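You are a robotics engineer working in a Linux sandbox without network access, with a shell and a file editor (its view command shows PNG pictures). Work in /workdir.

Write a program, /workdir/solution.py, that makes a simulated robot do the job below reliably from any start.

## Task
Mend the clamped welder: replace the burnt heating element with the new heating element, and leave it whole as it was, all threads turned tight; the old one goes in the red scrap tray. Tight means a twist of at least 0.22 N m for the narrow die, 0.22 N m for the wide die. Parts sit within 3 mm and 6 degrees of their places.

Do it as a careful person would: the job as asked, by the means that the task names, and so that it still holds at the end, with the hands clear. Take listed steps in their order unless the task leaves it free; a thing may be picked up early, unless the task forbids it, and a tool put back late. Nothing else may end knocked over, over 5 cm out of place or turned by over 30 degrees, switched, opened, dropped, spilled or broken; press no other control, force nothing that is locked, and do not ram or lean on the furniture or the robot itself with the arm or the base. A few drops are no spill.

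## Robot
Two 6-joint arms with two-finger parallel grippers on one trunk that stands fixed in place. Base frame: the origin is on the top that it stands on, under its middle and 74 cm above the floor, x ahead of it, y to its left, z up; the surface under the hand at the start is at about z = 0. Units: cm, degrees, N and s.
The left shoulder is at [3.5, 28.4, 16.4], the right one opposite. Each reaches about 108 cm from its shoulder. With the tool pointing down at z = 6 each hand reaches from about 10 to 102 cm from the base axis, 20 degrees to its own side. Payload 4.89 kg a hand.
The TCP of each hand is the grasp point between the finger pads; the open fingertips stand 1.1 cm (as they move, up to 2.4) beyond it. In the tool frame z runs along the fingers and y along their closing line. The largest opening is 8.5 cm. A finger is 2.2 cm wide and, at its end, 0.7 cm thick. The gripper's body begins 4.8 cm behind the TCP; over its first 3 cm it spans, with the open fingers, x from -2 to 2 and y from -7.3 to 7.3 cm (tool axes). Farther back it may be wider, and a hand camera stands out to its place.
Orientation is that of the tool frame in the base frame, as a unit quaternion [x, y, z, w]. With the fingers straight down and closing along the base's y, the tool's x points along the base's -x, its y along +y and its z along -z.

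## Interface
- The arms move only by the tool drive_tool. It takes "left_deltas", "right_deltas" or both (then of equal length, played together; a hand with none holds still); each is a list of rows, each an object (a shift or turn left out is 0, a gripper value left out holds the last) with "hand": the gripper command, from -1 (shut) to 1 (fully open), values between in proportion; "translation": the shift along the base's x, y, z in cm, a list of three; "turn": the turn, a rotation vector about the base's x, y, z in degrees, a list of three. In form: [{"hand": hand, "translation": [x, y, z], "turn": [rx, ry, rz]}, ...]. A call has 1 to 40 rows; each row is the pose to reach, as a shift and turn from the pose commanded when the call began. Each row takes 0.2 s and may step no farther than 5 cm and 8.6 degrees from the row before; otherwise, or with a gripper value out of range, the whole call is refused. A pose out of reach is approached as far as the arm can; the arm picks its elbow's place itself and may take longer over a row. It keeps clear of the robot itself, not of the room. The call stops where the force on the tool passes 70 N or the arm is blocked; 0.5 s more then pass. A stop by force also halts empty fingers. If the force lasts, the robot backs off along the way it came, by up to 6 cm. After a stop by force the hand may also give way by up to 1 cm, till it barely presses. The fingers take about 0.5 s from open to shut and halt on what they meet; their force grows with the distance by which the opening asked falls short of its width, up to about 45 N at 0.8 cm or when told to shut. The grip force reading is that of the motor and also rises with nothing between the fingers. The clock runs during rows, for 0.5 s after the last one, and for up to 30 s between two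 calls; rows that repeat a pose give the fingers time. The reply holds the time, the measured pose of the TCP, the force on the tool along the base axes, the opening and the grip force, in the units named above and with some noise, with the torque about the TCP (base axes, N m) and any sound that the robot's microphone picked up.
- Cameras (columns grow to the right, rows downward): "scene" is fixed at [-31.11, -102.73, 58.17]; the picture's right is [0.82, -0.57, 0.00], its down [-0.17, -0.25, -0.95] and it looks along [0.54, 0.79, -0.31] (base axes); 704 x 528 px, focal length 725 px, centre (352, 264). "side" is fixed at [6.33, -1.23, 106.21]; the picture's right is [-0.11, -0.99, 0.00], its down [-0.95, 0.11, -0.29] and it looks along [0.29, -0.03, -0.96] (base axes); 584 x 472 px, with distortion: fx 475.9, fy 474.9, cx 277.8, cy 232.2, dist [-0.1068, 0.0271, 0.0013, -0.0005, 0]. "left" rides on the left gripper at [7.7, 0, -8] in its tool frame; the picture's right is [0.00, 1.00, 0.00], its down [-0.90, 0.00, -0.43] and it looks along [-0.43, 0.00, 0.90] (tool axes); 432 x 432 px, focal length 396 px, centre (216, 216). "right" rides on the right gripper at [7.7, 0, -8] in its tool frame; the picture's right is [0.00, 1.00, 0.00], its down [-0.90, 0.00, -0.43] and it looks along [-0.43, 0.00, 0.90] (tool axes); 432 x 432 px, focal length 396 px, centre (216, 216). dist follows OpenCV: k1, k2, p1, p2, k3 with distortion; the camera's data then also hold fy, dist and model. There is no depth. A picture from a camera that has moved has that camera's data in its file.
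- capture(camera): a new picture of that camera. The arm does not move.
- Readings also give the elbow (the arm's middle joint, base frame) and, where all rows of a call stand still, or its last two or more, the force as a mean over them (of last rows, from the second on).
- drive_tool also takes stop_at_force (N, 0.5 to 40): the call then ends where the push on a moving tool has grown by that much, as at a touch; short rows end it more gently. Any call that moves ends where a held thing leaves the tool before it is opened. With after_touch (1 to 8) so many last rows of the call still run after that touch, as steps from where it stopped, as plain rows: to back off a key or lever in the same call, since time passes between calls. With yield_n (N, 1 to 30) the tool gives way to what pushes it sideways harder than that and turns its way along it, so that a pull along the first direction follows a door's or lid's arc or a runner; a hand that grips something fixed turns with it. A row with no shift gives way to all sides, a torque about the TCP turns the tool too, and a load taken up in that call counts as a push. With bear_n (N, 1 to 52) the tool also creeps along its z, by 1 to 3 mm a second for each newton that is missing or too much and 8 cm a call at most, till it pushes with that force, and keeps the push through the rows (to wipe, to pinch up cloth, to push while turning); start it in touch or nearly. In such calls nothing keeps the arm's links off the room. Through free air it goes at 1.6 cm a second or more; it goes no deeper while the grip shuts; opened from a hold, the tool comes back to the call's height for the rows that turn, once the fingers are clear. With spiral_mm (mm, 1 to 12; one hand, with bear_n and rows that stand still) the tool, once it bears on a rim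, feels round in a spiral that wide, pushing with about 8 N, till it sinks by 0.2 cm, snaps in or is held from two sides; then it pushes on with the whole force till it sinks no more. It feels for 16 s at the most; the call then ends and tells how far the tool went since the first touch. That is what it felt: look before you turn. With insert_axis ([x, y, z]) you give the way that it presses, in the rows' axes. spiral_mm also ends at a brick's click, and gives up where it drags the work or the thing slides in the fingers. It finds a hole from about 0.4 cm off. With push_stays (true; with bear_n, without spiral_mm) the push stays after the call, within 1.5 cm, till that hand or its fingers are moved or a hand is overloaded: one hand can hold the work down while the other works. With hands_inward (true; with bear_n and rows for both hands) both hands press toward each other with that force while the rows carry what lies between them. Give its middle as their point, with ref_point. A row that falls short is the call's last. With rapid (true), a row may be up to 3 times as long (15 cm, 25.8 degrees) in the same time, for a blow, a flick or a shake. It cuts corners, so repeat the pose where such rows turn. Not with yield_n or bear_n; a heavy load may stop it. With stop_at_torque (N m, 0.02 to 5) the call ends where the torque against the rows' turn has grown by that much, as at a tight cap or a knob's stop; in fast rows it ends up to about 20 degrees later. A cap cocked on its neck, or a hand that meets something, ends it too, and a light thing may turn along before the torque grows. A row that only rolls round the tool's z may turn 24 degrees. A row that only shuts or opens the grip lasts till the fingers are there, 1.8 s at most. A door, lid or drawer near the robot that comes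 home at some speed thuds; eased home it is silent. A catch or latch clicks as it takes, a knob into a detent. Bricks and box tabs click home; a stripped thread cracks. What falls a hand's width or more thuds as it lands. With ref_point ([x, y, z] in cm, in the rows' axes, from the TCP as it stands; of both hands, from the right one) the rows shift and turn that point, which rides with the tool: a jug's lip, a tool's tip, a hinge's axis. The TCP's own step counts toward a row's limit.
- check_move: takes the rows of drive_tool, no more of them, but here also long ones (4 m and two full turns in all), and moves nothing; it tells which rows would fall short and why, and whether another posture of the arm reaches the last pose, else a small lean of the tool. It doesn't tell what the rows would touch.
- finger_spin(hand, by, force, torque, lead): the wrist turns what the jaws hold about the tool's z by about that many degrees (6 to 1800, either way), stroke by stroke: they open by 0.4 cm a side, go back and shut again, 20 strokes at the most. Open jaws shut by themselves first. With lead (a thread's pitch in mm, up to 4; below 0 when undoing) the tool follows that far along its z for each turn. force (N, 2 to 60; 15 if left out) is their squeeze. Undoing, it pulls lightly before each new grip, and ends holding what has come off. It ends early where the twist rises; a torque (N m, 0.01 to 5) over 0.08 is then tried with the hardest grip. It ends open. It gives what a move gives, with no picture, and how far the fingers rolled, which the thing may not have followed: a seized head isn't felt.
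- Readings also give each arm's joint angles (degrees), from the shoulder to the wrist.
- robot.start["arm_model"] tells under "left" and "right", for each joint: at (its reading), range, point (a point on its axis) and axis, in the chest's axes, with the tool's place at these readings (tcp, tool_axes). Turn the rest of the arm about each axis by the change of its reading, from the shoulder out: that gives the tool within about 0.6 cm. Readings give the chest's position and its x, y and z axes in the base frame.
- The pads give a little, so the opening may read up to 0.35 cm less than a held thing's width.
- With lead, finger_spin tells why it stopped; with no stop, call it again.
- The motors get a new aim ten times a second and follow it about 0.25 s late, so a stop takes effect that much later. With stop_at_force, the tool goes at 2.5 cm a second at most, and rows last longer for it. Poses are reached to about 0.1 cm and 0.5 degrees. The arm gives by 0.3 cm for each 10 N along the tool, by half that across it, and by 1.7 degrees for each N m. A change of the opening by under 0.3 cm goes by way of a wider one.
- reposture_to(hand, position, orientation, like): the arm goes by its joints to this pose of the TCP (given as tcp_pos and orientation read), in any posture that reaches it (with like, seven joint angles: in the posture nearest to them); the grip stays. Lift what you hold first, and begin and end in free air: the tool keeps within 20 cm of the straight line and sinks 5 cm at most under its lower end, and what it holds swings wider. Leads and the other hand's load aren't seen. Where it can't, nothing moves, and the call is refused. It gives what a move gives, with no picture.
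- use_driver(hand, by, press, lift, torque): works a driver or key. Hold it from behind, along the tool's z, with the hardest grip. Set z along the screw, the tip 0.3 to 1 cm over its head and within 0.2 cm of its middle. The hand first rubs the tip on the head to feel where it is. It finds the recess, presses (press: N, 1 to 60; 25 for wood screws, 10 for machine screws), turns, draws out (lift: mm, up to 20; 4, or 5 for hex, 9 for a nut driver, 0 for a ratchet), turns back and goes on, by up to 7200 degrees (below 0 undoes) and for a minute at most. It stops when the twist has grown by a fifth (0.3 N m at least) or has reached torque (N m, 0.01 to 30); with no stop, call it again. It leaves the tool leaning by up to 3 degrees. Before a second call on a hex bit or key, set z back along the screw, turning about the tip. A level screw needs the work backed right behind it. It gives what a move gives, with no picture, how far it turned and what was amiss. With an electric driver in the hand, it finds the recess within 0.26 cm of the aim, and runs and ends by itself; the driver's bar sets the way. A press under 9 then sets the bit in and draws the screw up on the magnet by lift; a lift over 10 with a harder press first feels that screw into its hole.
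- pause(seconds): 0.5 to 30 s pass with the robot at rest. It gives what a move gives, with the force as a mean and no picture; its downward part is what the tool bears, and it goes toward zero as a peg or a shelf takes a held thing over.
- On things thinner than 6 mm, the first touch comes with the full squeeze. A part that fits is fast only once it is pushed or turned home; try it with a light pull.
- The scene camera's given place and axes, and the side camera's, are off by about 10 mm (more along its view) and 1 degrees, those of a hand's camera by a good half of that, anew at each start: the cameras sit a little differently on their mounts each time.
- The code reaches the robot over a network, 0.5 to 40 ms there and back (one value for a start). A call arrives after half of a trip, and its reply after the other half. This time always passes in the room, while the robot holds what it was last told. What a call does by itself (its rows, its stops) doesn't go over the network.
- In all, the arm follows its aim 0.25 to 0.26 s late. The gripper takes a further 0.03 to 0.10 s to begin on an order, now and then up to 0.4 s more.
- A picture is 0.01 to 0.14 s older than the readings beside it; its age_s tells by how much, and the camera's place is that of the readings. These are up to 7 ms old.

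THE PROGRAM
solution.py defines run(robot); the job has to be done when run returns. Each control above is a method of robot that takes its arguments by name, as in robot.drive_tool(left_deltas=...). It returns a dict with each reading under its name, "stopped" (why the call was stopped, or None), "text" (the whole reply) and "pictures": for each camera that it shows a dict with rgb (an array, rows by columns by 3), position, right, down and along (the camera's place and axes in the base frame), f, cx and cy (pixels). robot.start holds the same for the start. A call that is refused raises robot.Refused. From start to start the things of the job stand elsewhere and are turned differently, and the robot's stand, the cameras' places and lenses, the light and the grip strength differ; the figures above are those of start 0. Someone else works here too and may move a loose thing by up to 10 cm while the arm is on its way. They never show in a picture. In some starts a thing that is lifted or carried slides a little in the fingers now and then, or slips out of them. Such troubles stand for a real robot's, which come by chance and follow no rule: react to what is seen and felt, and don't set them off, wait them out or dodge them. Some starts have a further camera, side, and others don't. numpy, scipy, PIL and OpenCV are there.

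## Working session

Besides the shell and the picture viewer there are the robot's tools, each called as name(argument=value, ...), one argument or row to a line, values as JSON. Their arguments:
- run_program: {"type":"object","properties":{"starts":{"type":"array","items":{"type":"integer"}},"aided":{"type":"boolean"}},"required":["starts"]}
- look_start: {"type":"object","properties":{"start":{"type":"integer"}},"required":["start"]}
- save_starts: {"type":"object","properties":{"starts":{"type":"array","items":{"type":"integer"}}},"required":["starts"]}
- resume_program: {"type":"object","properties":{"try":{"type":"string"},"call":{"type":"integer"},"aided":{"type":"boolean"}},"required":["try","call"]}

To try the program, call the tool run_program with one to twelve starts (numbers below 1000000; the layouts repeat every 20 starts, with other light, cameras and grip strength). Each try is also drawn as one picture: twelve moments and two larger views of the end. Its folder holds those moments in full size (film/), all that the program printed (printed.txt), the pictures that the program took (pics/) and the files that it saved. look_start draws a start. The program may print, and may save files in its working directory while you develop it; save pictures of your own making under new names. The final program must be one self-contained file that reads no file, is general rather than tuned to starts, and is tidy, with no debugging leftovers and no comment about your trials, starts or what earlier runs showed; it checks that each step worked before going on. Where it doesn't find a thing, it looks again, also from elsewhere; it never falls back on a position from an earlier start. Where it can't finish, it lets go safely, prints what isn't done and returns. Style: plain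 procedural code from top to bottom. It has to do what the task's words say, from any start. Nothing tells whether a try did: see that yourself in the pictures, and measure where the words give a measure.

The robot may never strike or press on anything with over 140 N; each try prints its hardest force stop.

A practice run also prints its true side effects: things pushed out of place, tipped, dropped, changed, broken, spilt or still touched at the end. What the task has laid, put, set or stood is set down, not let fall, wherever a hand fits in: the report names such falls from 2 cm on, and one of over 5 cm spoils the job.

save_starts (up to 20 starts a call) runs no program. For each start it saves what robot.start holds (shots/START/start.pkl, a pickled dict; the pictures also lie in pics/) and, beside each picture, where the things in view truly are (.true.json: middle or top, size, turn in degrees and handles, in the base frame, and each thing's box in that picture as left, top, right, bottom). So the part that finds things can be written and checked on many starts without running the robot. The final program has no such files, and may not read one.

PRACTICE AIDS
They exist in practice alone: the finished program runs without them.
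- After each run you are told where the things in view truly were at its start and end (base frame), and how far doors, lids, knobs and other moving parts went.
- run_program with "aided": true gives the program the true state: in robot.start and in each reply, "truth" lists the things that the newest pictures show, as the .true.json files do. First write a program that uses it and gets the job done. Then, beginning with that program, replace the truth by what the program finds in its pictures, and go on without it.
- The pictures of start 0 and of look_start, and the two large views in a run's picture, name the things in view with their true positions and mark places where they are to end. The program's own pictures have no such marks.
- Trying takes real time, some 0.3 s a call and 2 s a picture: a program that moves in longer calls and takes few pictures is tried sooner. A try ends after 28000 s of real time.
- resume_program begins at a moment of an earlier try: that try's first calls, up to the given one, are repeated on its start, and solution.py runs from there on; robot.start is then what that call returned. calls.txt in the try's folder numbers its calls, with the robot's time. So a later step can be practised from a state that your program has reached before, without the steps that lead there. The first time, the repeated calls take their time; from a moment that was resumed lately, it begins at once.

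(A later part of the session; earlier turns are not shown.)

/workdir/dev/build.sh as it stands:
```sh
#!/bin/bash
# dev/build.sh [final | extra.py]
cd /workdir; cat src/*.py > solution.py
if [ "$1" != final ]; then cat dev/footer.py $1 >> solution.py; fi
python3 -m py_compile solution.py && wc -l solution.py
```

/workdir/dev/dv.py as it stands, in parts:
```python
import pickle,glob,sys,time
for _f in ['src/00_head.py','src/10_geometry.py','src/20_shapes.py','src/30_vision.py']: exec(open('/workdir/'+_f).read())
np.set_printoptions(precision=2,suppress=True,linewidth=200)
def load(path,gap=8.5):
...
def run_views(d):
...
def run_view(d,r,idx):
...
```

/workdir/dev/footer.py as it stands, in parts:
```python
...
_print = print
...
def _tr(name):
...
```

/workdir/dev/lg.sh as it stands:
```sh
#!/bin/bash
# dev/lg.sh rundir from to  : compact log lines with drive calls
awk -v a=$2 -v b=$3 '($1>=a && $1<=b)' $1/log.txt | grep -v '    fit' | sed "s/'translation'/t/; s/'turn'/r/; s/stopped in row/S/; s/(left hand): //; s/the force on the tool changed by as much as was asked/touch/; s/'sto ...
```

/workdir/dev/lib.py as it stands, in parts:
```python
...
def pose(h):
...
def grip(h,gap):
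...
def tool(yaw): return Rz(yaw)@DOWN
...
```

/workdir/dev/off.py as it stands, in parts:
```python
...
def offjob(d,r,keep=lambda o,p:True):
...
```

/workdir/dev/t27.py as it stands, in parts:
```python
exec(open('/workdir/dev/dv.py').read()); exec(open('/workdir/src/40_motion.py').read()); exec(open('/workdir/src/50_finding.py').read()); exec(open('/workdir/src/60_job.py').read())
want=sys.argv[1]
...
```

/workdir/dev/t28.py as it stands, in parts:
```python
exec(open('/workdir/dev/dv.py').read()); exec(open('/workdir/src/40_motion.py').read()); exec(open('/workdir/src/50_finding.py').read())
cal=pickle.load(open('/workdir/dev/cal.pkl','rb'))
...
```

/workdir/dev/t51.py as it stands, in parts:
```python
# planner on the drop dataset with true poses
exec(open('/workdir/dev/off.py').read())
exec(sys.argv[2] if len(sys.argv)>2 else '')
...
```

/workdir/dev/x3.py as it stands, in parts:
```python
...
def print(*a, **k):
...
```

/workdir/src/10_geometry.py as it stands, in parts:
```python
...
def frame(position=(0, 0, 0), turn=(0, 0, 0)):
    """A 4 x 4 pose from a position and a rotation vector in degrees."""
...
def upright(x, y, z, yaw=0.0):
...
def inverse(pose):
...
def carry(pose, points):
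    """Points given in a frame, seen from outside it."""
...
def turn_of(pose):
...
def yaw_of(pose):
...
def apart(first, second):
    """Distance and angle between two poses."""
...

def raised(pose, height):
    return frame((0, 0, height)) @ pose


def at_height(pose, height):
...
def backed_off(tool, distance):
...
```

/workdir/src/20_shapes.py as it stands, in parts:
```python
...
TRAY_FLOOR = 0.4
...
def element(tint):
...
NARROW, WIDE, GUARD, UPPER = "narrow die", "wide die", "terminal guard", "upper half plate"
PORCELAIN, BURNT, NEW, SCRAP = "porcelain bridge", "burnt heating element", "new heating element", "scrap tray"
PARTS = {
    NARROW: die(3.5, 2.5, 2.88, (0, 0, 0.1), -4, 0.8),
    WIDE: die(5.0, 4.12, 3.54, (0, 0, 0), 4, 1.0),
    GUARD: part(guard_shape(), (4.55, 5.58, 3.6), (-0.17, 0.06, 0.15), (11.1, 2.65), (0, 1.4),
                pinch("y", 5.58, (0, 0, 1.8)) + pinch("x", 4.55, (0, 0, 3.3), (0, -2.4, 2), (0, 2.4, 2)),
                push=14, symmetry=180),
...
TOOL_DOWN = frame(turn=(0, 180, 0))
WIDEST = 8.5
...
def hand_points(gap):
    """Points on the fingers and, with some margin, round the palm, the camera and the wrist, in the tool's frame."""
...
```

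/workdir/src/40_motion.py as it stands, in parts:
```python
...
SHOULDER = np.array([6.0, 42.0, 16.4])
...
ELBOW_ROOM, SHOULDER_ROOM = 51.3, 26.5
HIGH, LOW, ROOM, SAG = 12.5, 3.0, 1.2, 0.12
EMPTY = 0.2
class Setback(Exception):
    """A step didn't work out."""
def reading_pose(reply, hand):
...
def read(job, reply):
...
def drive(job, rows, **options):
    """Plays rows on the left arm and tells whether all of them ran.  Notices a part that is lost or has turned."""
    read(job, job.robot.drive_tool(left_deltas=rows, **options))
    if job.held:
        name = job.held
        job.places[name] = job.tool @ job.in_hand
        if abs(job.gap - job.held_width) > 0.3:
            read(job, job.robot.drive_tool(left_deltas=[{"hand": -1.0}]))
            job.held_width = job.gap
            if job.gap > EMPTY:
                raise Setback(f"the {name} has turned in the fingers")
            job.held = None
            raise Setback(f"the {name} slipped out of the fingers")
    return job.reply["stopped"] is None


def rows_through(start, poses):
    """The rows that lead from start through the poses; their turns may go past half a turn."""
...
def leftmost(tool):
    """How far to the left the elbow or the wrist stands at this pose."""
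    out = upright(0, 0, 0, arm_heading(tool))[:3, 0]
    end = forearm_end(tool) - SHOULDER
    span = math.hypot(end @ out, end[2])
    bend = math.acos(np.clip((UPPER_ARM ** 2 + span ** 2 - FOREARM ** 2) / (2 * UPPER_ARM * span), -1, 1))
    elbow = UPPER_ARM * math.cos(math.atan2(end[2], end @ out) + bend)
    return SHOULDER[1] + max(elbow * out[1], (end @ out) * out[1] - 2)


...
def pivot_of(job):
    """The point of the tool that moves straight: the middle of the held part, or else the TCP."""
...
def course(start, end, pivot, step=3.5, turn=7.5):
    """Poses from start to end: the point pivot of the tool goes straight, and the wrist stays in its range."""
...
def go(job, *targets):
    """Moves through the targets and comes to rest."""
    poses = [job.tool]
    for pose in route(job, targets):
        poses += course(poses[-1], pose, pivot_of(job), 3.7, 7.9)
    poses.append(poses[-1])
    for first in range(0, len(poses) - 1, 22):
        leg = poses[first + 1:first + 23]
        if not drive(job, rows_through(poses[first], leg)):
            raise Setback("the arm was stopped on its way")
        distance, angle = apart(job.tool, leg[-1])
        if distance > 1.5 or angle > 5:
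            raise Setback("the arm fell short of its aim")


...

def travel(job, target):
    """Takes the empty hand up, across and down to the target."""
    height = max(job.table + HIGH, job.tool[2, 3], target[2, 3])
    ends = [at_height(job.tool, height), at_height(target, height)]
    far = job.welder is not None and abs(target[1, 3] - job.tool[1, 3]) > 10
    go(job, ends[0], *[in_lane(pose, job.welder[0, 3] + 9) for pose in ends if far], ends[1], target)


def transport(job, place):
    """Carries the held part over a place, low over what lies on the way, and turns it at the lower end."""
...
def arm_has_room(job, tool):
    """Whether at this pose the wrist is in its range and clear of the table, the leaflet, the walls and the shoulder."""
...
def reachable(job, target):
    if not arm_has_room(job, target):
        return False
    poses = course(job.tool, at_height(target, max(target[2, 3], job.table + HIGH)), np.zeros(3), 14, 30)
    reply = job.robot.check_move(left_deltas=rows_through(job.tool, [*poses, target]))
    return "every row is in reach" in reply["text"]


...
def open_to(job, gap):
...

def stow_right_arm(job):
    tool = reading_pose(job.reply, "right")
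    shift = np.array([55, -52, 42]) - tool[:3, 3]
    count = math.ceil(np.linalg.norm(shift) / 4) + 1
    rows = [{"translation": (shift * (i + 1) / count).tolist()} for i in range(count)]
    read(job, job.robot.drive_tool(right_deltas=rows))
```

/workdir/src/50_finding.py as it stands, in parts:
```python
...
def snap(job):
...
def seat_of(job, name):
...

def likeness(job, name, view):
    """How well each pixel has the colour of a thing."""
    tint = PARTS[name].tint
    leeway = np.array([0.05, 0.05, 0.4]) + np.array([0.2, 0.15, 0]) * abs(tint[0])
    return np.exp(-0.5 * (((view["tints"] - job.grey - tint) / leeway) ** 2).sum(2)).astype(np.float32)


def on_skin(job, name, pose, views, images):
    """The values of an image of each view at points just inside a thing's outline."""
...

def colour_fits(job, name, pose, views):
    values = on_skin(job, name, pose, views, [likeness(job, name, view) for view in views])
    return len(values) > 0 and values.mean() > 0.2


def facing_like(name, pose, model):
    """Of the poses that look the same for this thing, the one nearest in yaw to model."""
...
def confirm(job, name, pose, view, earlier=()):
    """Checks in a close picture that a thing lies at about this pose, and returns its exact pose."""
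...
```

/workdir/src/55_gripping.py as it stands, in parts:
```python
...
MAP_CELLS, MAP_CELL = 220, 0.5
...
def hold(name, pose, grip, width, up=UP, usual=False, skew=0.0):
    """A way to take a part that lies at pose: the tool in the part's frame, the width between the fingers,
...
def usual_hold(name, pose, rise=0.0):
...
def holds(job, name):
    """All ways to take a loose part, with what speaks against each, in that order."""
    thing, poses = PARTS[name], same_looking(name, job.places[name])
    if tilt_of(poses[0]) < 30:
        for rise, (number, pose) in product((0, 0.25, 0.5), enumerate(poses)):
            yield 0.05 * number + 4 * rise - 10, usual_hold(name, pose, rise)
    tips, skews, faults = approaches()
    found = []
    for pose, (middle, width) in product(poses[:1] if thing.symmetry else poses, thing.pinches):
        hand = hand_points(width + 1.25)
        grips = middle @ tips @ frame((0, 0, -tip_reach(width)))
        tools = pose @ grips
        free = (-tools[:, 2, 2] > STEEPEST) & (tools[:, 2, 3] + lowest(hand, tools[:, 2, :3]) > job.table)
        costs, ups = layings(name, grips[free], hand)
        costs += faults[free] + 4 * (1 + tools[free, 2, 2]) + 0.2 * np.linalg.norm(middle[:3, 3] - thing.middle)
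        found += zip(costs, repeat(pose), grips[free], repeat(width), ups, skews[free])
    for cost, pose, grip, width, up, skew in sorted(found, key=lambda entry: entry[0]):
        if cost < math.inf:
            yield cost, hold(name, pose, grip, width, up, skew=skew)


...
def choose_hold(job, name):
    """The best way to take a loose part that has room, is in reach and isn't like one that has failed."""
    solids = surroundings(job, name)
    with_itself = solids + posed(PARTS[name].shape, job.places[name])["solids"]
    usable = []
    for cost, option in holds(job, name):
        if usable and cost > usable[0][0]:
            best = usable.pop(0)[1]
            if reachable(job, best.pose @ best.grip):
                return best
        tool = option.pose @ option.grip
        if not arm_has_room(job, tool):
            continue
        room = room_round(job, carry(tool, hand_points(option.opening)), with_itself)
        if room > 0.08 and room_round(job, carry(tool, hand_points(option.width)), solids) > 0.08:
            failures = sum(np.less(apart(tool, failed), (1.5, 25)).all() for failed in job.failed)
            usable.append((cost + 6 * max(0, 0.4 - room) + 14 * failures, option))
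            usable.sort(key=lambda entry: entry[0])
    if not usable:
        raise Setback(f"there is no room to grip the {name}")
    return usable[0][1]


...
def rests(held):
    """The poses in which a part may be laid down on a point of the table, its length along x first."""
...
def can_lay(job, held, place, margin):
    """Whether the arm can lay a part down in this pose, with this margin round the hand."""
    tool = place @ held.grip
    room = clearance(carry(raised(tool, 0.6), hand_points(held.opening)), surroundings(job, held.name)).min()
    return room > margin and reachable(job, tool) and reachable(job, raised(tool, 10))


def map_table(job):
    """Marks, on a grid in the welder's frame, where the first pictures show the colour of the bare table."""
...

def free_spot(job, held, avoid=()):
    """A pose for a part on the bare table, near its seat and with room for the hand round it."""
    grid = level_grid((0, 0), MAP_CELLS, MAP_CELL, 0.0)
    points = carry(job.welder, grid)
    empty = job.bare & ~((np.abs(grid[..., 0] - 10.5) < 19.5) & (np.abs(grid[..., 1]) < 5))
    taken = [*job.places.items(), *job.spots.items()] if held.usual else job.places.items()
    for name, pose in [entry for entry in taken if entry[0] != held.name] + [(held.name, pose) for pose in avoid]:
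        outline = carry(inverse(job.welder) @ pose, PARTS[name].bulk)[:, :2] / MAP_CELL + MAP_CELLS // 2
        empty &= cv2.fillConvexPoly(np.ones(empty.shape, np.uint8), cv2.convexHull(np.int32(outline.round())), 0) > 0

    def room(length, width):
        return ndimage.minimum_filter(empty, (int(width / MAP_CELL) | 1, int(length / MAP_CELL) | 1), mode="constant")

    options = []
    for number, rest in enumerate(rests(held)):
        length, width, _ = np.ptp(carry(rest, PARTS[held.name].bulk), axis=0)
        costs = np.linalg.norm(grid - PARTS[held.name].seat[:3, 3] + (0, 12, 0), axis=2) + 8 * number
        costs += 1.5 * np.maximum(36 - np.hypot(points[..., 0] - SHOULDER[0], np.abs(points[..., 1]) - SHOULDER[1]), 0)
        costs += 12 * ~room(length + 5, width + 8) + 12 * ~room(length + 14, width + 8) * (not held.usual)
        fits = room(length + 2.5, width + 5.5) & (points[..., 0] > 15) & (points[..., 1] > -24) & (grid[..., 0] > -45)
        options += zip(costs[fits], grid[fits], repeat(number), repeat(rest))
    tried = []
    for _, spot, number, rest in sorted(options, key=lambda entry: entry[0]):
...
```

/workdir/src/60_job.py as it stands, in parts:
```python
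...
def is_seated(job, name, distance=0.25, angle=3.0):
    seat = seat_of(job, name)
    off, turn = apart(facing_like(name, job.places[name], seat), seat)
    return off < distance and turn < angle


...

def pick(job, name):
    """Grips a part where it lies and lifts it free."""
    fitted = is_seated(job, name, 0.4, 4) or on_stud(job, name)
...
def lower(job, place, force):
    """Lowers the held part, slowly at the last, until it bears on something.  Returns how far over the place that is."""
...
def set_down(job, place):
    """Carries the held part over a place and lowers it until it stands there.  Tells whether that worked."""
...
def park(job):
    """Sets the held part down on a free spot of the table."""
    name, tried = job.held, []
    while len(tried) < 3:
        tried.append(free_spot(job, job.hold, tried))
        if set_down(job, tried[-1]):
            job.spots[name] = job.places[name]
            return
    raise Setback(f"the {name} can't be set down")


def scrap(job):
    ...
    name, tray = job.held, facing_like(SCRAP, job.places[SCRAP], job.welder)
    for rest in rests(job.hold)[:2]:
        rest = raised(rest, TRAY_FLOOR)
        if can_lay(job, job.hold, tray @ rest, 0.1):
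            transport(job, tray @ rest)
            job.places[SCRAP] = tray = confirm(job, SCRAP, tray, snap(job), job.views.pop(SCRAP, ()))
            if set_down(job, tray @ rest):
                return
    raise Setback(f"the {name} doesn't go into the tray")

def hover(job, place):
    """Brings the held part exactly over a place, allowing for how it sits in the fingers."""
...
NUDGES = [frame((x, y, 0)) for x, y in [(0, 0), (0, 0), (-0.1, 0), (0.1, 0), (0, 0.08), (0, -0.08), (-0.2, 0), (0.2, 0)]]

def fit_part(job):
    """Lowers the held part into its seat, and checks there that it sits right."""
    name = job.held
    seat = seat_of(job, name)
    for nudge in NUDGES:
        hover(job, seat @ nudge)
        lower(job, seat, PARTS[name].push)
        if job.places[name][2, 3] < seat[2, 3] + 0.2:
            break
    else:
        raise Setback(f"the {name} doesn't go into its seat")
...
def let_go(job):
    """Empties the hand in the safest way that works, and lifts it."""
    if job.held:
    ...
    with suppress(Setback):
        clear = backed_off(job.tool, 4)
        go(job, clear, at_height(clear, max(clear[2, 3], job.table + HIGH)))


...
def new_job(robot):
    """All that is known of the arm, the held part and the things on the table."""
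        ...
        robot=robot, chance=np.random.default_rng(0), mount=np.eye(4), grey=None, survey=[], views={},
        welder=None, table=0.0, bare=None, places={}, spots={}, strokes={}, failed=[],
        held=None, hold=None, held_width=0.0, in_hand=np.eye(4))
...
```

View /workdir/dev/v1.png

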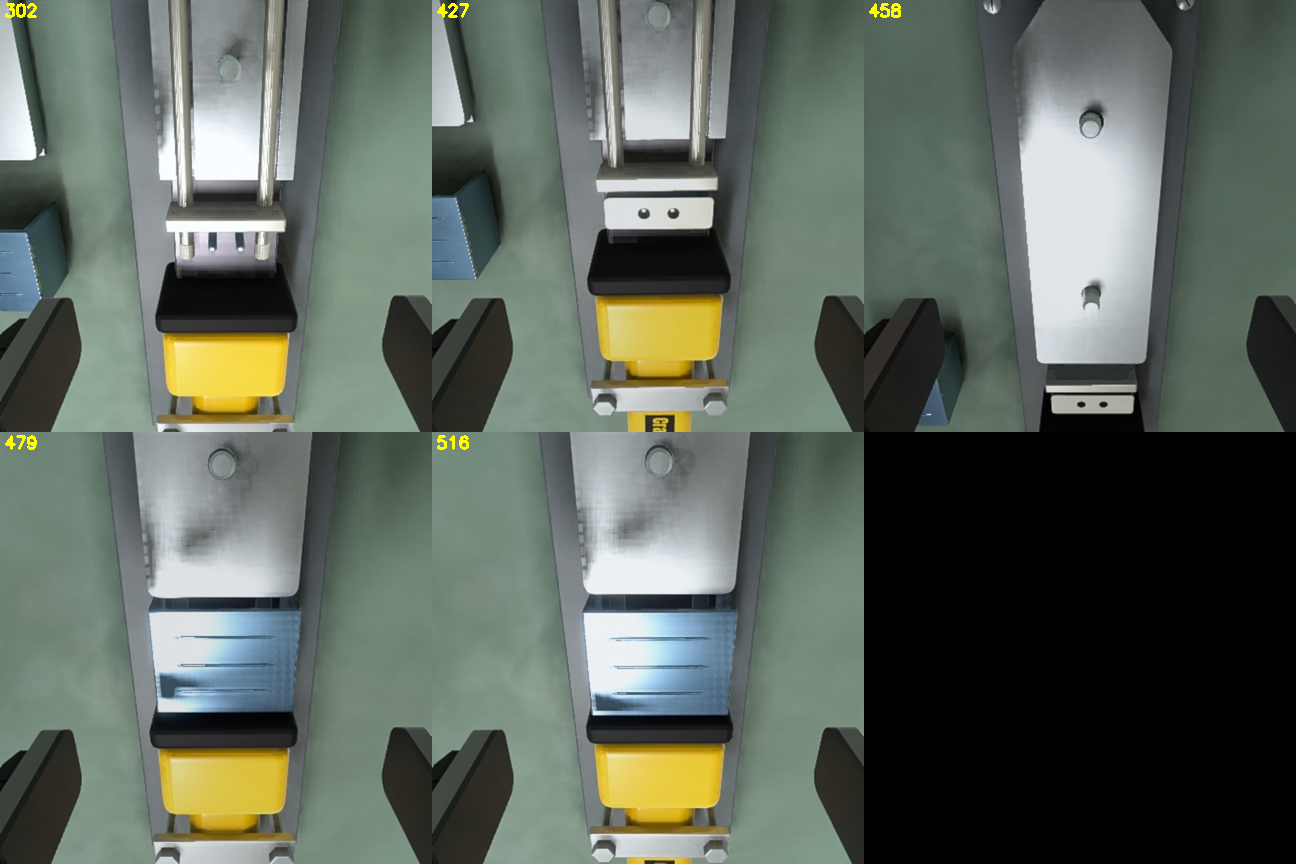

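```bash
cd /workdir && python3 - <<'E'
import pickle,numpy as np
np.set_printoptions(precision=2,suppress=True)
for s,lo in ((116,300),(120,300)):
    R=pickle.load(open(f'runs/026_start{s}/rec.pkl','rb')); last={}
    for r in R:
        if r['n']<lo: continue
        for k in ('new heating element','upper half plate','porcelain bridge'):
            t=r['truth'].get(k)
            if t and abs(t['centre'][0]-38.2)<0.5 and t['centre'][2]<5.5:
                v=(t['centre'],t['yaw'],t['tilt'],t['foot_top_z'])
                if last.get(k)!=v: print(s,r['n'],k[:9],*v); last[k]=v
print(t)
E
dev/lg.sh runs/026_start116 441 457 200 | sed 's/  */ /g'; dev/lg.sh runs/026_start120 343 349 200 | sed 's/  */ /g'
```

```text
116 302 new heati [38.1, -0.3, 4.7] -90.0 0 [3.7, 5.8]
116 427 porcelain [38.2, -9.2, 5.1] 90.0 0 [4.5, 5.7]
116 458 new heati [38.2, -0.3, 4.7] -90.0 0 [3.7, 5.8]
116 458 upper hal [38.2, 2.0, 4.9] -90.0 1 [4.2, 5.6]
120 304 new heati [38.2, -5.4, 4.7] -90.0 0 [3.7, 5.8]
120 331 porcelain [38.2, -14.2, 5.1] -90.0 0 [4.5, 5.7]
120 350 upper hal [38.2, -3.1, 4.8] -90.0 0 [4.2, 5.4]
None
 441 689.6 . 2 {t: [0.01, 0.09, 0.0], r: [-0.0, 0.0, -0.0]} [38.15, 1.85, 10.3] F [1.3, 0.7, -3.1] T [0.03, -0.01, -0.05] g 5.62 28.9 j -53.6 
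 442 690.6 . 2 {t: [0.07, 0.04, -0.0], r: [-0.0, 0.0, -0.0]} [38.22, 1.92, 10.31] F [-0.1, 0.6, -2.7] T [0.0, -0.03, 0.01] g 5.62 29.1 j -53.7 
 443 692.4 . 10 {t: [0.0, 0.0, -2.95]} {saf: 8} [38.32, 2.01, 9.03] F [0.8, 0.8, -2.9] T [-0.01, -0.02, 0.02] g 5.62 29.1 j -53.8 S 6 touch; the c
 443 692.4 FEEL upper half plate True [38.36 2.03 6.51] y-89.9 t0.4 seat [-0.1 0.07 2.27]
 444 693.5 . 3 {t: [-0.07, -0.09, 1.26], r: [-0.38, 0.15, -0.15]} [38.23, 1.92, 10.29] F [-0.2, 0.0, -3.1] T [0.04, 0.03, 0.02] g 5.62 28.9 j -54.4 
 445 693.5 INHAND upper half plate [ 0.01 0.07 -0.34] [ 0.11 0.22 -0.02] [38.29 1.89 7.77] y-90.3 t0.3 T [38.2, 2.0, 8.3] y-90.0 t0 z[7.6, 8.9]
 446 695.0 . 2 {t: [-0.01, 0.02, -0.03], r: [0.25, -0.06, 0.3]} [38.22, 1.92, 10.31] F [0.3, -0.7, -2.3] T [0.02, 0.02, 0.0] g 5.62 28.9 j -53.9 
 447 695.9 . 2 {t: [0.0, 0.02, -0.0], r: [0.0, -0.0, -0.24]} [38.22, 1.92, 10.31] F [-0.2, -0.1, -2.8] T [0.02, -0.01, 0.0] g 5.62 29.0 j -53.9 
 448 696.9 . 2 {t: [0.0, 0.02, -0.0], r: [0.0, -0.0, -0.24]} [38.15, 1.96, 10.31] F [-0.5, 0.2, -2.2] T [0.03, 0.01, 0.01] g 5.62 28.9 j -54.4 
 449 697.8 . 2 {t: [0.05, -0.01, -0.0], r: [0.0, -0.0, 0.21]} [38.22, 1.9, 10.3] F [-0.1, -0.4, -2.5] T [0.0, -0.02, 0.03] g 5.62 28.9 j -54.4 
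 450 698.8 . 2 {t: [0.0, 0.04, -0.0], r: [0.0, -0.0, 0.0]} [38.22, 1.9, 10.31] F [0.0, -0.2, -2.7] T [0.04, -0.02, 0.04] g 5.62 29.1 j -54.4 
 451 699.7 . 2 {t: [0.0, 0.04, -0.0], r: [0.0, -0.0, 0.0]} [38.28, 1.99, 10.26] F [0.5, 0.2, -2.1] T [0.05, 0.03, 0.02] g 5.62 28.7 j -54.5 
 452 700.6 . 2 {t: [-0.04, -0.03, -0.0], r: [0.0, -0.0, 0.0]} [38.28, 1.99, 10.26] F [0.1, -0.5, -2.7] T [0.02, -0.04, 0.04] g 5.62 29.0 j -54.5 
 453 703.2 . 10 {t: [0.0, 0.0, -2.9]} {saf: 8} [38.23, 2.02, 7.41] F [0.2, 0.8, -2.1] T [0.02, -0.04, 0.02] g 5.62 29.1 j -54.5 
 453 703.2 FEEL upper half plate False [38.29 1.99 4.89] y-90.2 t0.3 seat [-0.07 0.01 0.65]
 454 705.6 . 22 {t: [0.0, 0.0, -2.2]} {saf: 8} [38.22, 1.98, 6.87] F [-0.1, 0.3, -2.7] T [0.01, 0.02, 0.01] g 5.62 28.7 j -54.2 S 10 touch; the 
 454 705.6 FEEL upper half plate True [38.28 1.97 4.35] y-90.3 t0.2 seat [-0.05 -0. 0.11]
 455 706.6 . 1 {'hand': 0.58} [38.27, 1.99, 6.9] F [0.9, 0.3, 0.1] T [0.0, -0.01, 0.0] g 6.78 0.0 j -54.5 
 456 707.7 . 3 {t: [0.04, 0.04, 6.0], r: [0.0, -0.0, 0.0]} [38.25, 2.0, 13.05] F [0.8, -0.3, -0.1] T [0.02, -0.02, 0.02] g 6.78 0.1 j -54.5 
 457 709.1 . 1 {'hand': 1.0} [38.25, 1.99, 13.04] F [-0.2, -1.1, 1.1] T [0.0, 0.0, 0.01] g 8.52 0.1 j -54.5 
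 343 557.4 INHAND upper half plate [-0.08 0.01 0. ] [ 0.02 -0.05 0.01] [38.19 -3.04 7.82] y-90.4 t0.2 T [38.2, -3.0, 8.4] y-90.0 t0 z[7.8, 9.0]
 344 558.8 . 2 {t: [-0.01, -0.04, -0.11], r: [0.21, 0.03, 0.31]} [38.19, -3.11, 9.89] F [0.6, -0.9, -2.8] T [0.01, 0.0, -0.02] g 5.61 35.4 j -49.5 
 345 561.3 . 10 {t: [0.0, 0.0, -2.92]} {saf: 8} [38.23, -3.17, 6.86] F [-0.4, 0.6, -2.5] T [0.01, 0.03, 0.0] g 5.61 35.8 j -49.5 
 345 561.3 FEEL upper half plate False [38.24 -3.1 4.69] y-89.9 t0.4 seat [0.03 0.06 0.49]
 346 563.5 . 22 {t: [0.0, 0.0, -2.2]} {saf: 8} [38.21, -3.21, 6.42] F [-0.6, -0.9, -1.6] T [0.0, 0.0, -0.01] g 5.61 36.4 j -49.4 S 8 touch; the c
 346 563.5 FEEL upper half plate True [38.22 -3.14 4.25] y-89.9 t0.2 seat [0.07 0.04 0.05]
 347 564.4 . 1 {'hand': 0.58} [38.22, -3.21, 6.42] F [0.6, 0.6, -0.7] T [0.0, -0.01, 0.02] g 6.75 0.1 j -49.4 
 348 565.5 . 3 {t: [-0.0, 0.02, 6.0], r: [0.0, 0.0, 0.0]} [38.15, -3.08, 12.48] F [0.2, 0.1, 0.0] T [-0.01, 0.0, -0.03] g 6.75 0.1 j -49.4 
 349 566.5 . 1 {'hand': 1.0} [38.15, -3.08, 12.47] F [-1.0, 0.6, -0.8] T [-0.01, -0.01, -0.02] g 8.51 0.0 j -49.4 
```

```bash
cd /workdir && sed -n '452,456p' runs/026_start116/calls.txt; cat > dev/x5.py <<'E'

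def _run(robot):
    job = new_job(robot)
    _print('z0', job.tool[:3, 3], job.gap, list(robot.start))
    drive(job, [{}] * 4, bear_n=12)
    _print('pressed', job.tool[:3, 3], job.reply['left_ft_force'])
    for r, t in ((0.08, 0.4), (0.15, 0.8)):
        rows = [{"translation": [r * math.cos(a), r * math.sin(a), 0], "turn": [0, 0, t * math.sin(2 * a + 1)]} for a in np.radians(np.arange(0, 720, 45))] + [{}] * 2
        drive(job, rows, bear_n=12)
        _print('wiggled', r, job.tool[:3, 3], turn_of(job.tool @ TOOL_DOWN), job.reply['left_ft_force'], job.reply['left_wrist_torque'], job.reply['stopped'])
    job.held_width = job.gap
    open_to(job, 6.8); drive(job, [{'translation': [0, 0, 3]}, {'translation': [0, 0, 6]}])
    snap(job); _print(_tr(UPPER), _tr(NEW))
E
dev/build.sh dev/x5.py
```

```text
452 700.6 s drive_tool
453 703.2 s drive_tool
454 705.6 s drive_tool
455 706.6 s drive_tool
456 707.7 s drive_tool
1599 solution.py
```

resume_program(
  try="026_start116",
  call=454,
  aided=true,
)

```text
start 116: the program ran to its end; ended at 706 s after 0 calls; force stops 0; side effects: rp half is still touched; picture: runs/027_start116/film.png
truly, at the start (base frame, cm): new heating element middle [47.5, 30.8, 0.9], turned 87.0 degrees; upper half plate middle [38.2, 2.0, 4.8], turned -90.0 degrees; terminal guard middle [38.2, -9.1, 4.4], turned -90.0 degrees; narrow die middle [38.2, 6.0, 6.9], turned -90.0 degrees; wide die middle [38.2, -2.0, 7.2], turned -90.0 degrees; red scrap tray top [28.7, 26.5, 0.4], turned -90.0 degrees; leaflet middle [63.1, 3.0, 13.3], turned -90.0 degrees; red scrap tray middle [28.7, 26.5, 1.1], turned -90.0 degrees
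truly, at the end (base frame, cm): new heating element middle [38.2, -0.3, 4.7], turned -90.0 degrees; upper half plate middle [38.2, 2.0, 4.9], turned -90.0 degrees; porcelain bridge middle [38.2, -9.2, 5.1], turned 90.0 degrees; terminal guard middle [26.2, -11.5, 1.8], turned -90.0 degrees; narrow die middle [17.3, 6.0, 1.5], turned -176.0 degrees; wide die middle [16.6, -2.0, 1.8], turned -166.0 degrees; burnt heating element middle [28.8, 26.5, 1.3], turned -90.0 degrees; red scrap tray top [28.7, 26.5, 0.4], turned -90.0 degrees; leaflet middle [63.1, 3.0, 13.3], turned -90.0 degrees; red scrap tray middle [28.7, 26.5, 1.1], turned -90.0 degrees
CRASH , in _run
    job = new_job(robot)
  File "solution.py", line 1506, in new_job
    job.camera_in_tool = inverse(job.tool) @ make_view(robot.start["pictures"]["left"], job.tool, job.gap)["camera"]
                                                       ~~~~~~~~~~~~~~~~~~~~~~~^^^^^^^^
KeyError: 'left'

t=0
```

```bash
cd /workdir && sed -i 's/    job = new_job(robot)/    robot.start = robot.capture(camera="left"); job = new_job(robot); job.welder = None/' dev/x5.py && dev/build.sh dev/x5.py
```

```text
1599 solution.py
```

resume_program(
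  try="026_start116",
  call=454,
  aided=true,
)

```text
start 116: the program ran to its end; ended at 706 s after 1 calls; force stops 0; side effects: rp half is still touched; picture: runs/028_start116/film.png
truly, at the start (base frame, cm): new heating element middle [47.5, 30.8, 0.9], turned 87.0 degrees; upper half plate middle [38.2, 2.0, 4.8], turned -90.0 degrees; terminal guard middle [38.2, -9.1, 4.4], turned -90.0 degrees; narrow die middle [38.2, 6.0, 6.9], turned -90.0 degrees; wide die middle [38.2, -2.0, 7.2], turned -90.0 degrees; red scrap tray top [28.7, 26.5, 0.4], turned -90.0 degrees; leaflet middle [63.1, 3.0, 13.3], turned -90.0 degrees; red scrap tray middle [28.7, 26.5, 1.1], turned -90.0 degrees
truly, at the end (base frame, cm): new heating element middle [38.2, -0.3, 4.7], turned -90.0 degrees; upper half plate middle [38.2, 2.0, 4.9], turned -90.0 degrees; porcelain bridge middle [38.2, -9.2, 5.1], turned 90.0 degrees; terminal guard middle [26.2, -11.5, 1.8], turned -90.0 degrees; narrow die middle [17.3, 6.0, 1.5], turned -176.0 degrees; wide die middle [16.6, -2.0, 1.8], turned -166.0 degrees; burnt heating element middle [28.8, 26.5, 1.3], turned -90.0 degrees; red scrap tray top [28.7, 26.5, 0.4], turned -90.0 degrees; leaflet middle [63.1, 3.0, 13.3], turned -90.0 degrees; red scrap tray middle [28.7, 26.5, 1.1], turned -90.0 degrees
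CRASH ^^^^^^^^^^^^^^^
  File "solution.py", line 609, in read
    job.tool = reading_pose(reply, "left")
               ~~~~~~~~~~~~^^^^^^^^^^^^^^^
  File "solution.py", line 602, in reading_pose
    pose = frame(reply[hand + "_tcp_pos"])
                 ~~~~~^^^^^^^^^^^^^^^^^^^
KeyError: 'left_tcp_pos'

t=0
```

```bash
cd /workdir && sed -i 's/robot.start = robot.capture(camera="left"); job/robot.start = {**robot.start, "pictures": robot.capture(camera="left")["pictures"]}; job/' dev/x5.py && dev/build.sh dev/x5.py
```

```text
1599 solution.py
```

resume_program(
  try="026_start116",
  call=454,
  aided=true,
)

```text
start 116: the program ran to its end; ended at 718 s after 7 calls; force stops 0; side effects: none; picture: runs/029_start116/film.png
truly, at the start (base frame, cm): new heating element middle [47.5, 30.8, 0.9], turned 87.0 degrees; upper half plate middle [38.2, 2.0, 4.8], turned -90.0 degrees; terminal guard middle [38.2, -9.1, 4.4], turned -90.0 degrees; narrow die middle [38.2, 6.0, 6.9], turned -90.0 degrees; wide die middle [38.2, -2.0, 7.2], turned -90.0 degrees; red scrap tray top [28.7, 26.5, 0.4], turned -90.0 degrees; leaflet middle [63.1, 3.0, 13.3], turned -90.0 degrees; red scrap tray middle [28.7, 26.5, 1.1], turned -90.0 degrees
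truly, at the end (base frame, cm): new heating element middle [38.2, -0.3, 4.7], turned -90.0 degrees; upper half plate middle [38.3, 2.0, 4.8], turned -90.0 degrees; porcelain bridge middle [38.3, -9.2, 5.1], turned 89.0 degrees; terminal guard middle [26.2, -11.5, 1.8], turned -90.0 degrees; narrow die middle [17.3, 6.0, 1.5], turned -176.0 degrees; wide die middle [16.6, -2.0, 1.8], turned -166.0 degrees; burnt heating element middle [28.8, 26.5, 1.3], turned -90.0 degrees; red scrap tray top [28.7, 26.5, 0.4], turned -90.0 degrees; leaflet middle [63.1, 3.0, 13.3], turned -90.0 degrees; red scrap tray middle [28.7, 26.5, 1.1], turned -90.0 degrees
z0 [38.22  1.98  6.86] 5.61 ['stopped', 'text', 'clock', 'left_tcp_pos', 'left_orientation', 'left_ft_force', 'left_wrist_torque', 'left_finger_gap', 'left_finger_force', 'left_joint angles', 'left_elbow', 'right_tcp_pos', 'right_orientation', 'right_ft_force', 'right_wrist_torque', 'right_finger_gap', 'right_finger_force', 'right_joint angles', 'right_elbow', "left joints allow a turn about the tool's z of", 'chest position', 'chest axes', 'stopped in row 10 (left hand)', 'truth', 'pictures', 'arm_model']
pressed [38.26  1.95  6.83] [-4.1, 0.0, 9.0]
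wiggled 0.08 [38.28  1.93  6.77] [ -0.64  -0.38 -90.  ] [-1.0, -0.1, 8.5] [0.0, 0.23, 0.11] None
wiggled 0.15 [38.28  1.91  6.73] [ -0.51  -0.38 -90.  ] [-5.1, -1.6, 8.6] [0.24, -0.02, 0.02] None
T [38.3, 2.0, 4.8] y-90.0 t0 z[4.2, 5.4] T [38.2, -0.3, 4.7] y-90.0 t0 z[3.7, 5.8]
t=718
```

```bash
cd /workdir && cp -r src dev/src_026 && python3 - <<'E'
import re
def sub(f, a, b, n=1):
    s=open('src/'+f).read(); assert s.count(a)>=1, (f,a); open('src/'+f,'w').write(s.replace(a,b) if n==0 else s.replace(a,b,n))
M='40_motion.py'
sub(M,"max(elbow * out[1], (end @ out) * out[1] - 2)","max(elbow * out[1], (end @ out) * out[1])")
sub(M,'''    """Moves through the targets and comes to rest."""''','''    """Moves through the targets and comes to rest.  If the arm doesn't get through, it goes back the way it came."""''')
sub(M,'''        if not drive(job, rows_through(poses[first], leg)):
            raise Setback("the arm was stopped on its way")
        distance, angle = apart(job.tool, leg[-1])
        if distance > 1.5 or angle > 5:
            raise Setback("the arm fell short of its aim")
''','''        if not drive(job, rows_through(poses[first], leg)) or not alike(job.tool, leg[-1], 1.5, 5):
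            reached = first + np.argmin([np.dot(apart(job.tool, pose), (2, 1)) for pose in [poses[first], *leg]])
            way_back = course(job.tool, poses[reached], pivot_of(job)) + poses[reached::-1]
            drive(job, rows_through(job.tool, way_back[:20]))
            raise Setback("the arm didn't get through")
''')
sub('10_geometry.py','''def raised(pose, height):''','''def alike(first, second, distance, angle):
    return np.less(apart(first, second), (distance, angle)).all()


def raised(pose, height):''')
sub(M,'''def travel(job, target):
    """Takes the empty hand up, across and down to the target."""
    height = max(job.table + HIGH, job.tool[2, 3], target[2, 3])
''','''def aloft(job, tool):
    """The pose, raised as far as it takes for the empty hand to pass over everything."""
    return raised(tool, max(0, job.table + HIGH - carry(tool, hand_points(WIDEST))[:, 2].min()))


def travel(job, target):
    """Takes the empty hand up, across and down to the target."""
    height = max(aloft(job, job.tool)[2, 3], aloft(job, target)[2, 3])
''')
sub(M,"HIGH, LOW, ROOM, SAG = 12.5,","HIGH, LOW, ROOM, SAG = 11.4,")
sub(M,"poses = course(job.tool, at_height(target, max(target[2, 3], job.table + HIGH)), np.zeros(3), 14, 30)","poses = course(job.tool, aloft(job, target), np.zeros(3), 14, 30)")
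s=open('src/'+M).read()
s=s[:s.index('def stow_right_arm')]+'''def stow_right_arm(job):
    """Swings the right arm out to the side, where it leaves the left one the most room."""
    tool, axis = reading_pose(job.reply, "right"), SHOULDER * (1, -1, 1)
    shift = axis + (40, 0, 26) - tool[:3, 3]
    poses = [frame(shift * share) @ tool for share in np.linspace(0, 1, 16)]
    poses += [upright(*axis, -turn) @ frame((turn / 8, 0, 0) - axis) @ poses[-1] for turn in range(5, 96, 5)]
    read(job, job.robot.drive_tool(right_deltas=rows_through(tool, poses)))
'''
open('src/'+M,'w').write(s)

G='55_gripping.py'
sub(G,"        for rise, (number, pose) in product((0, 0.25, 0.5), enumerate(poses)):",
"        rises = np.arange(0, min(1.1, thing.size[2] - thing.grip[1] - 0.4), 0.25)\n        for rise, (number, pose) in product(rises, enumerate(poses)):")
sub(G,"sum(np.less(apart(tool, failed), (1.5, 25)).all() for failed in job.failed)","sum(alike(tool, failed, 1.5, 25) for failed in job.failed)")
sub(G,"    return room > margin and reachable(job, tool) and reachable(job, raised(tool, 10))","    return room > margin and reachable(job, tool)")
sub(G,"def free_spot(job, held, avoid=()):","def free_spot(job, held):")
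sub(G,"    for name, pose in [entry for entry in taken if entry[0] != held.name] + [(held.name, pose) for pose in avoid]:","    for name, pose in [entry for entry in taken if entry[0] != held.name]:")
sub(G,"        fits = room(","        costs += sum(20 * (np.linalg.norm(points - failed[:3, 3], axis=2) < 6) for failed in job.failed_spots)\n        fits = room(")

F='50_finding.py'
sub(F,'''def colour_fits(job, name, pose, views):
    values = on_skin(job, name, pose, views, [likeness(job, name, view) for view in views])
    return len(values) > 0 and values.mean() > 0.2
''','''def is_scrapped(job, name, pose):
    """Whether this is the burnt element, lying in the tray."""
    return name == BURNT and (np.abs(carry(inverse(job.places[SCRAP]) @ pose, PARTS[name].skin)) < (12.3, 4.8, 2.8)).all()


def colour_fits(job, name, pose, views):
    """Whether a thing has its own colour at this pose; in the tray the element takes on the red."""
    values = on_skin(job, name, pose, views, [likeness(job, name, view) for view in views])
    return len(values) > 0 and values.mean() > 0.2 or is_scrapped(job, name, pose)
''')

J='60_job.py'
sub(J,'''    seat = seat_of(job, name)
    off, turn = apart(facing_like(name, job.places[name], seat), seat)
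    return off < distance and turn < angle
''','''    seat = seat_of(job, name)
    return alike(facing_like(name, job.places[name], seat), seat, distance, angle)
''')
sub(J,'''    name, tried = job.held, []
    while len(tried) < 3:
        tried.append(free_spot(job, job.hold, tried))
        if set_down(job, tried[-1]):
            job.spots[name] = job.places[name]
''','''    name = job.held
    for _ in range(3):
        job.failed_spots.append(free_spot(job, job.hold))
        if set_down(job, job.failed_spots[-1]):
            job.spots[name] = job.failed_spots.pop()
''')
sub(J,'''    for rest in rests(job.hold)[:2]:
        rest = raised(rest, TRAY_FLOOR)
        if can_lay(job, job.hold, tray @ rest, 0.1):
            transport(job, tray @ rest)
            job.places[SCRAP] = tray = confirm(job, SCRAP, tray, snap(job), job.views.pop(SCRAP, ()))
            if set_down(job, tray @ rest):
                return
''','''    for rest, shift in product(rests(job.hold)[:2], (0, 1.2, -1.2)):
        rest = frame((shift, 0, TRAY_FLOOR)) @ rest
        if can_lay(job, job.hold, on_table(job, tray) @ rest, 0.1):
            transport(job, on_table(job, tray) @ rest)
            job.places[SCRAP] = tray = confirm(job, SCRAP, tray, snap(job), job.views.pop(SCRAP, ()))
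            if set_down(job, on_table(job, tray) @ rest):
                return
''')
sub(F,'''def likeness(''','''def on_table(job, pose):
    return upright(*pose[:2, 3], job.table, yaw_of(pose))


def likeness(''')
sub(J,'''def fit_part(job):
    """Lowers the held part into its seat, and checks there that it sits right."""
    name = job.held
    seat = seat_of(job, name)
    for nudge in NUDGES:
        hover(job, seat @ nudge)
        lower(job, seat, PARTS[name].push)
        if job.places[name][2, 3] < seat[2, 3] + 0.2:
            break
''','''def rub_home(job):
    """Wiggles the held plate under a push, so that its groove drops over the element."""
    rows = [{"translation": [0.13 * math.cos(a), 0.13 * math.sin(a), 0], "turn": [0, 0, 0.7 * math.sin(2 * a + 1)]}
            for a in np.radians(range(0, 1080, 45))]
    drive(job, rows + [{"translation": [0, 0, 0]}] * 2, bear_n=12)


def fit_part(job):
    """Lowers the held part into its seat, and checks there that it sits right; the guard has to snap in."""
    name = job.held
    seat = seat_of(job, name)
    for nudge in NUDGES:
        hover(job, seat @ nudge)
        if abs(lower(job, seat, PARTS[name].push)) < 0.5 and name == UPPER:
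            rub_home(job)
        if job.places[name][2, 3] < seat[2, 3] + 0.2 and (name != GUARD or "snap" in job.reply["text"]):
            break
''')
sub(J,'''    """Empties the hand in the safest way that works, and lifts it."""''','''    """Empties the hand in the safest way that works, and brings it upright over the welder."""''')
sub(J,'''        clear = backed_off(job.tool, 4)
        go(job, clear, at_height(clear, max(clear[2, 3], job.table + HIGH)))
''','''        go(job, backed_off(job.tool, 4), aloft(job, backed_off(job.tool, 4)))
        if job.welder is not None:
            go(job, raised(job.welder, 2 * HIGH) @ TOOL_DOWN)
''')
sub(J,'''            pick(job, name)
            if job.hold.usual''','''            if is_scrapped(job, name, job.places[name]):
                return
            pick(job, name)
            if job.hold.usual''')
sub(J,"strokes={}, failed=[],","strokes={}, failed=[], failed_spots=[],")
E
cat > dev/x4.py <<'E'

def _run(robot):
    job = new_job(robot); stow_right_arm(job)
    _print(job.reply['right_tcp_pos'], job.reply['right_joint angles'], job.reply['right_elbow'], job.reply['stopped'])
    job.welder = upright(28.2, 7, 0, -90)
    go(job, upright(36, 10, 20, -90) @ TOOL_DOWN)
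    out = open('map.txt', 'w')
    for y in range(8, -50, -4):
        line = '%4d ' % y
        for x in range(6, 44, 4):
            for yaw in (-90, 0):
                t = upright(x, y, 3, yaw) @ TOOL_DOWN
                poses = course(job.tool, at_height(t, 12.5), np.zeros(3), 14, 30)
                r = job.robot.check_move(left_deltas=rows_through(job.tool, [*poses, t]))['text']
                line += 'o' if 'every row' in r else 'a' if 'another posture' in r else 'X'
            line += ' '
        _print(line)
    out.close()
E
dev/build.sh dev/x4.py
```

```text
1636 solution.py
```

run_program(
  starts=[107],
  aided=true,
)

```text
start 107: the program ran to its end; ended at 19 s after 302 calls; force stops 0; side effects: none; picture: runs/030_start107/film.png
truly, at the start (base frame, cm): new heating element middle [39.3, 25.8, 1.8], turned -179.0 degrees; upper half plate middle [28.2, -3.0, 4.8], turned -90.0 degrees; terminal guard middle [28.2, -14.1, 4.4], turned -90.0 degrees; narrow die middle [28.2, 1.0, 6.9], turned -90.0 degrees; wide die middle [28.2, -7.0, 7.2], turned -90.0 degrees; red scrap tray top [18.7, 21.5, 0.4], turned -90.0 degrees; leaflet middle [46.9, -4.8, 13.3], turned -91.0 degrees; red scrap tray middle [18.7, 21.5, 1.1], turned -90.0 degrees
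truly, at the end (base frame, cm): new heating element middle [39.3, 25.8, 1.8], turned -179.0 degrees; upper half plate middle [28.2, -3.0, 4.8], turned -90.0 degrees; terminal guard middle [28.2, -14.1, 4.4], turned -90.0 degrees; narrow die middle [28.2, 1.0, 6.9], turned -90.0 degrees; wide die middle [28.2, -7.0, 7.2], turned -90.0 degrees; red scrap tray top [18.7, 21.5, 0.4], turned -90.0 degrees; leaflet middle [46.9, -4.8, 13.3], turned -91.0 degrees; red scrap tray middle [18.7, 21.5, 1.1], turned -90.0 degrees; heater unit middle [8.2, -77.4, 2.4], turned -90.0 degrees
[1.68, -93.54, 42.42] [-109.7, 2.0, 0.0, 76.6, 78.7, 90.1, -14.8] [5.95, -43.65, 58.93] None
   8 oo oo oo oo oo oo oo oo oo oo 
   4 XX oo oo oo oo oo oo oo oo oo 
   0 XX XX oo oo oo oo oo oo oo oo 
  -4 XX oo oo oo oo oo oo oo oo oo 
  -8 oo oo oo oo oo oo oo oo oo oo 
 -12 oo oo oo oo oo oo oo oo oo oo 
 -16 oo oo oo oo oo oo oo oo oo oo 
 -20 oo oo oo oo oo oo oo oo oo oo 
 -24 oo oo oo oo oo oo oo oo oo oo 
 -28 oX oX oX oo oo oo oo oo oo oo 
 -32 XX XX XX Xa oa oo oo oo oo oo 
 -36 XX XX XX XX XX XX oo oo oo oo 
 -40 XX XX XX XX XX XX XX oX oo oo 
 -44 XX XX XX XX XX XX XX aX aa XX 
 -48 XX XX XX XX XX XX XX XX XX XX 
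t=12
```

```bash
cd /workdir && cat dev/dv.py | head -50; cat dev/lost.py | head -20; sed -i 's/(points\[..., 1\] > -24)/(points[..., 1] > -27)/' src/55_gripping.py
cat > dev/t60.py <<'E'
exec(open('/workdir/dev/off.py').read())
def reachable(job,t):
    x,y=t[:2,3]
    return arm_has_room(job,t) and math.dist((x,y),(6,42))>26 and y>-29 and math.hypot(x,y)>12
ims=[]
for d in sorted(glob.glob('/workdir/runs/026_start*')):
    R=list(run_views(d).values()); r=R[11]; job=offjob(d,r); job.failed_spots=[]
    job.survey=[run_view(d,R[i],i) for i in range(3)]; map_table(job)
    for name in (UPPER, GUARD, PORCELAIN, WIDE, NARROW):
        try: job.spots[name]=free_spot(job, usual_hold(name, job.places[name]))
        except Setback as e: print(d,e)
    print(d[-3:],[(n[:3],*np.round(p[:2,3]).astype(int).tolist()) for n,p in job.spots.items()], NEW in job.places, SCRAP in job.places)
    im=np.dstack([job.bare*90]*3).astype(np.uint8)
    for col,dd in (((0,0,255),job.places),((0,255,0),job.spots)):
        for name,pose in dd.items():
            o=carry(inverse(job.welder)@pose,PARTS[name].bulk)[:,:2]/MAP_CELL+MAP_CELLS//2
            cv2.polylines(im,[cv2.convexHull(np.int32(o.round()))],True,col)
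    im=cv2.resize(im[::-1][40:170,:190],None,fx=2.2,fy=2.2,interpolation=0); cv2.putText(im,d[-3:],(4,16),0,0.55,(0,255,255),2); ims.append(im)
cv2.imwrite('/workdir/dev/v1.png',np.vstack([np.hstack(ims[i:i+3]) for i in range(0,12,3)]))
E
python3 dev/t60.py
```

```text
import pickle,glob,sys,time
for _f in ['src/00_head.py','src/10_geometry.py','src/20_shapes.py','src/30_vision.py']: exec(open('/workdir/'+_f).read())
np.set_printoptions(precision=2,suppress=True,linewidth=200)
def load(path,gap=8.5):
    p=pickle.load(open(path,'rb')); T=np.eye(4); T[:3,3],T[:3,:3]=p['left']
    p['right']=np.cross(p['down'],p['along'])
    v=make_view(p,T,gap); v['truth']={t['name']:t for t in (p['truth'] or []) if 'centre' in t}; return v
def overlay(v,items,mount,sc=2,crop=None):
    im=cv2.resize(v['rgb'][:,:,::-1],None,fx=sc,fy=sc,interpolation=cv2.INTER_CUBIC)
    for shape,pose in items:
        P,px,n,off,m=match_edges(shape,pose,v,mount,1.0)
        for q,w in zip(px,m):
            c=((q+0.5)*sc-0.5)
            cv2.circle(im,(int(c[0]*16),int(c[1]*16)),14,(0,255,0) if w>0.5 else (255,0,255),-1,cv2.LINE_AA,4)
    return im
def sheet(ims,cols,out='/workdir/dev/v1.png'):
    ims=list(ims)
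    H=max(i.shape[0] for i in ims); W=max(i.shape[1] for i in ims)
    ims=[cv2.copyMakeBorder(i,0,H-i.shape[0],0,W-i.shape[1],0) for i in ims]
    while len(ims)%cols: ims.append(np.zeros_like(ims[0]))
    cv2.imwrite(out,np.vstack([np.hstack(ims[r:r+cols]) for r in range(0,len(ims),cols)]))
RUNS=sorted(glob.glob('/workdir/runs/01[56]_*'))
def true_welder(v):
    c=v['truth']['upper half plate']['centre']; return upright(c[0],c[1],0,-90)
import json
def run_views(d):
    out={}
    for r in pickle.load(open(d+'/rec.pkl','rb')):
        out[r['n']]=r
    return out
def run_view(d,r,idx):
    fs=sorted(glob.glob(d+'/pics/*_left.png'))[1:]
    f=fs[idx]; p=json.load(open(f[:-3]+'json')); p['rgb']=cv2.imread(f)[:,:,::-1]
    return make_view(p,r['tool'],r['gap'])
exec(open('/workdir/dev/dv.py').read())
import re
def cases(pat='runs/022_start*'):
    out=[]
    for d in sorted(glob.glob('/workdir/'+pat)):
        R=run_views(d); idx={n:i for i,n in enumerate(R)}
        for l in open(d+'/log.txt'):
            m=re.search(r'LOST (.*) \[([\d, ]+)\] (T|None)',l)
            if m: 
                ns=eval(m.group(2)); out.append(dict(d=d,name=m.group(1),rs=[R[n] for n in ns],idx=[idx[n] for n in ns]))
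    return out
def views_of(c): return [run_view(c['d'],r,i) for r,i in zip(c['rs'],c['idx'])]
104 [('upp', 26, -3), ('ter', 26, -16), ('por', 17, -7), ('wid', 17, -2), ('nar', 17, 5)] True True
106 [('upp', 21, 7), ('ter', 21, -6), ('por', 19, -12), ('wid', 45, -18), ('nar', 45, 36)] True True
107 [('upp', 16, -3), ('ter', 16, -16), ('por', 16, -25), ('wid', 41, 34), ('nar', 33, 38)] True True
109 [('upp', 21, -3), ('ter', 21, -17), ('por', 19, -23), ('wid', 42, 38), ('nar', 43, 1)] True True
111 [('upp', 26, -3), ('ter', 26, -17), ('por', 17, -8), ('wid', 17, -2), ('nar', 17, 5)] True True
112 [('upp', 26, -3), ('ter', 26, -17), ('por', 17, -8), ('wid', 17, -2), ('nar', 17, 5)] True True
113 [('upp', 26, 7), ('ter', 26, -6), ('por', 17, -4), ('wid', 17, 3), ('nar', 17, 10)] True True
114 [('upp', 26, -3), ('ter', 26, -17), ('por', 17, -8), ('wid', 17, -2), ('nar', 17, 5)] True True
115 [('upp', 26, -3), ('ter', 26, -17), ('por', 17, -8), ('wid', 17, -2), ('nar', 17, 5)] True True
116 [('upp', 26, 2), ('ter', 26, -12), ('por', 17, -8), ('wid', 17, -2), ('nar', 17, 6)] True True
119 [('upp', 26, -3), ('ter', 26, -16), ('por', 17, -7), ('wid', 17, -2), ('nar', 17, 5)] True True
120 [('upp', 26, -3), ('ter', 26, -17), ('por', 17, -8), ('wid', 17, -2), ('nar', 17, 5)] True True
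```

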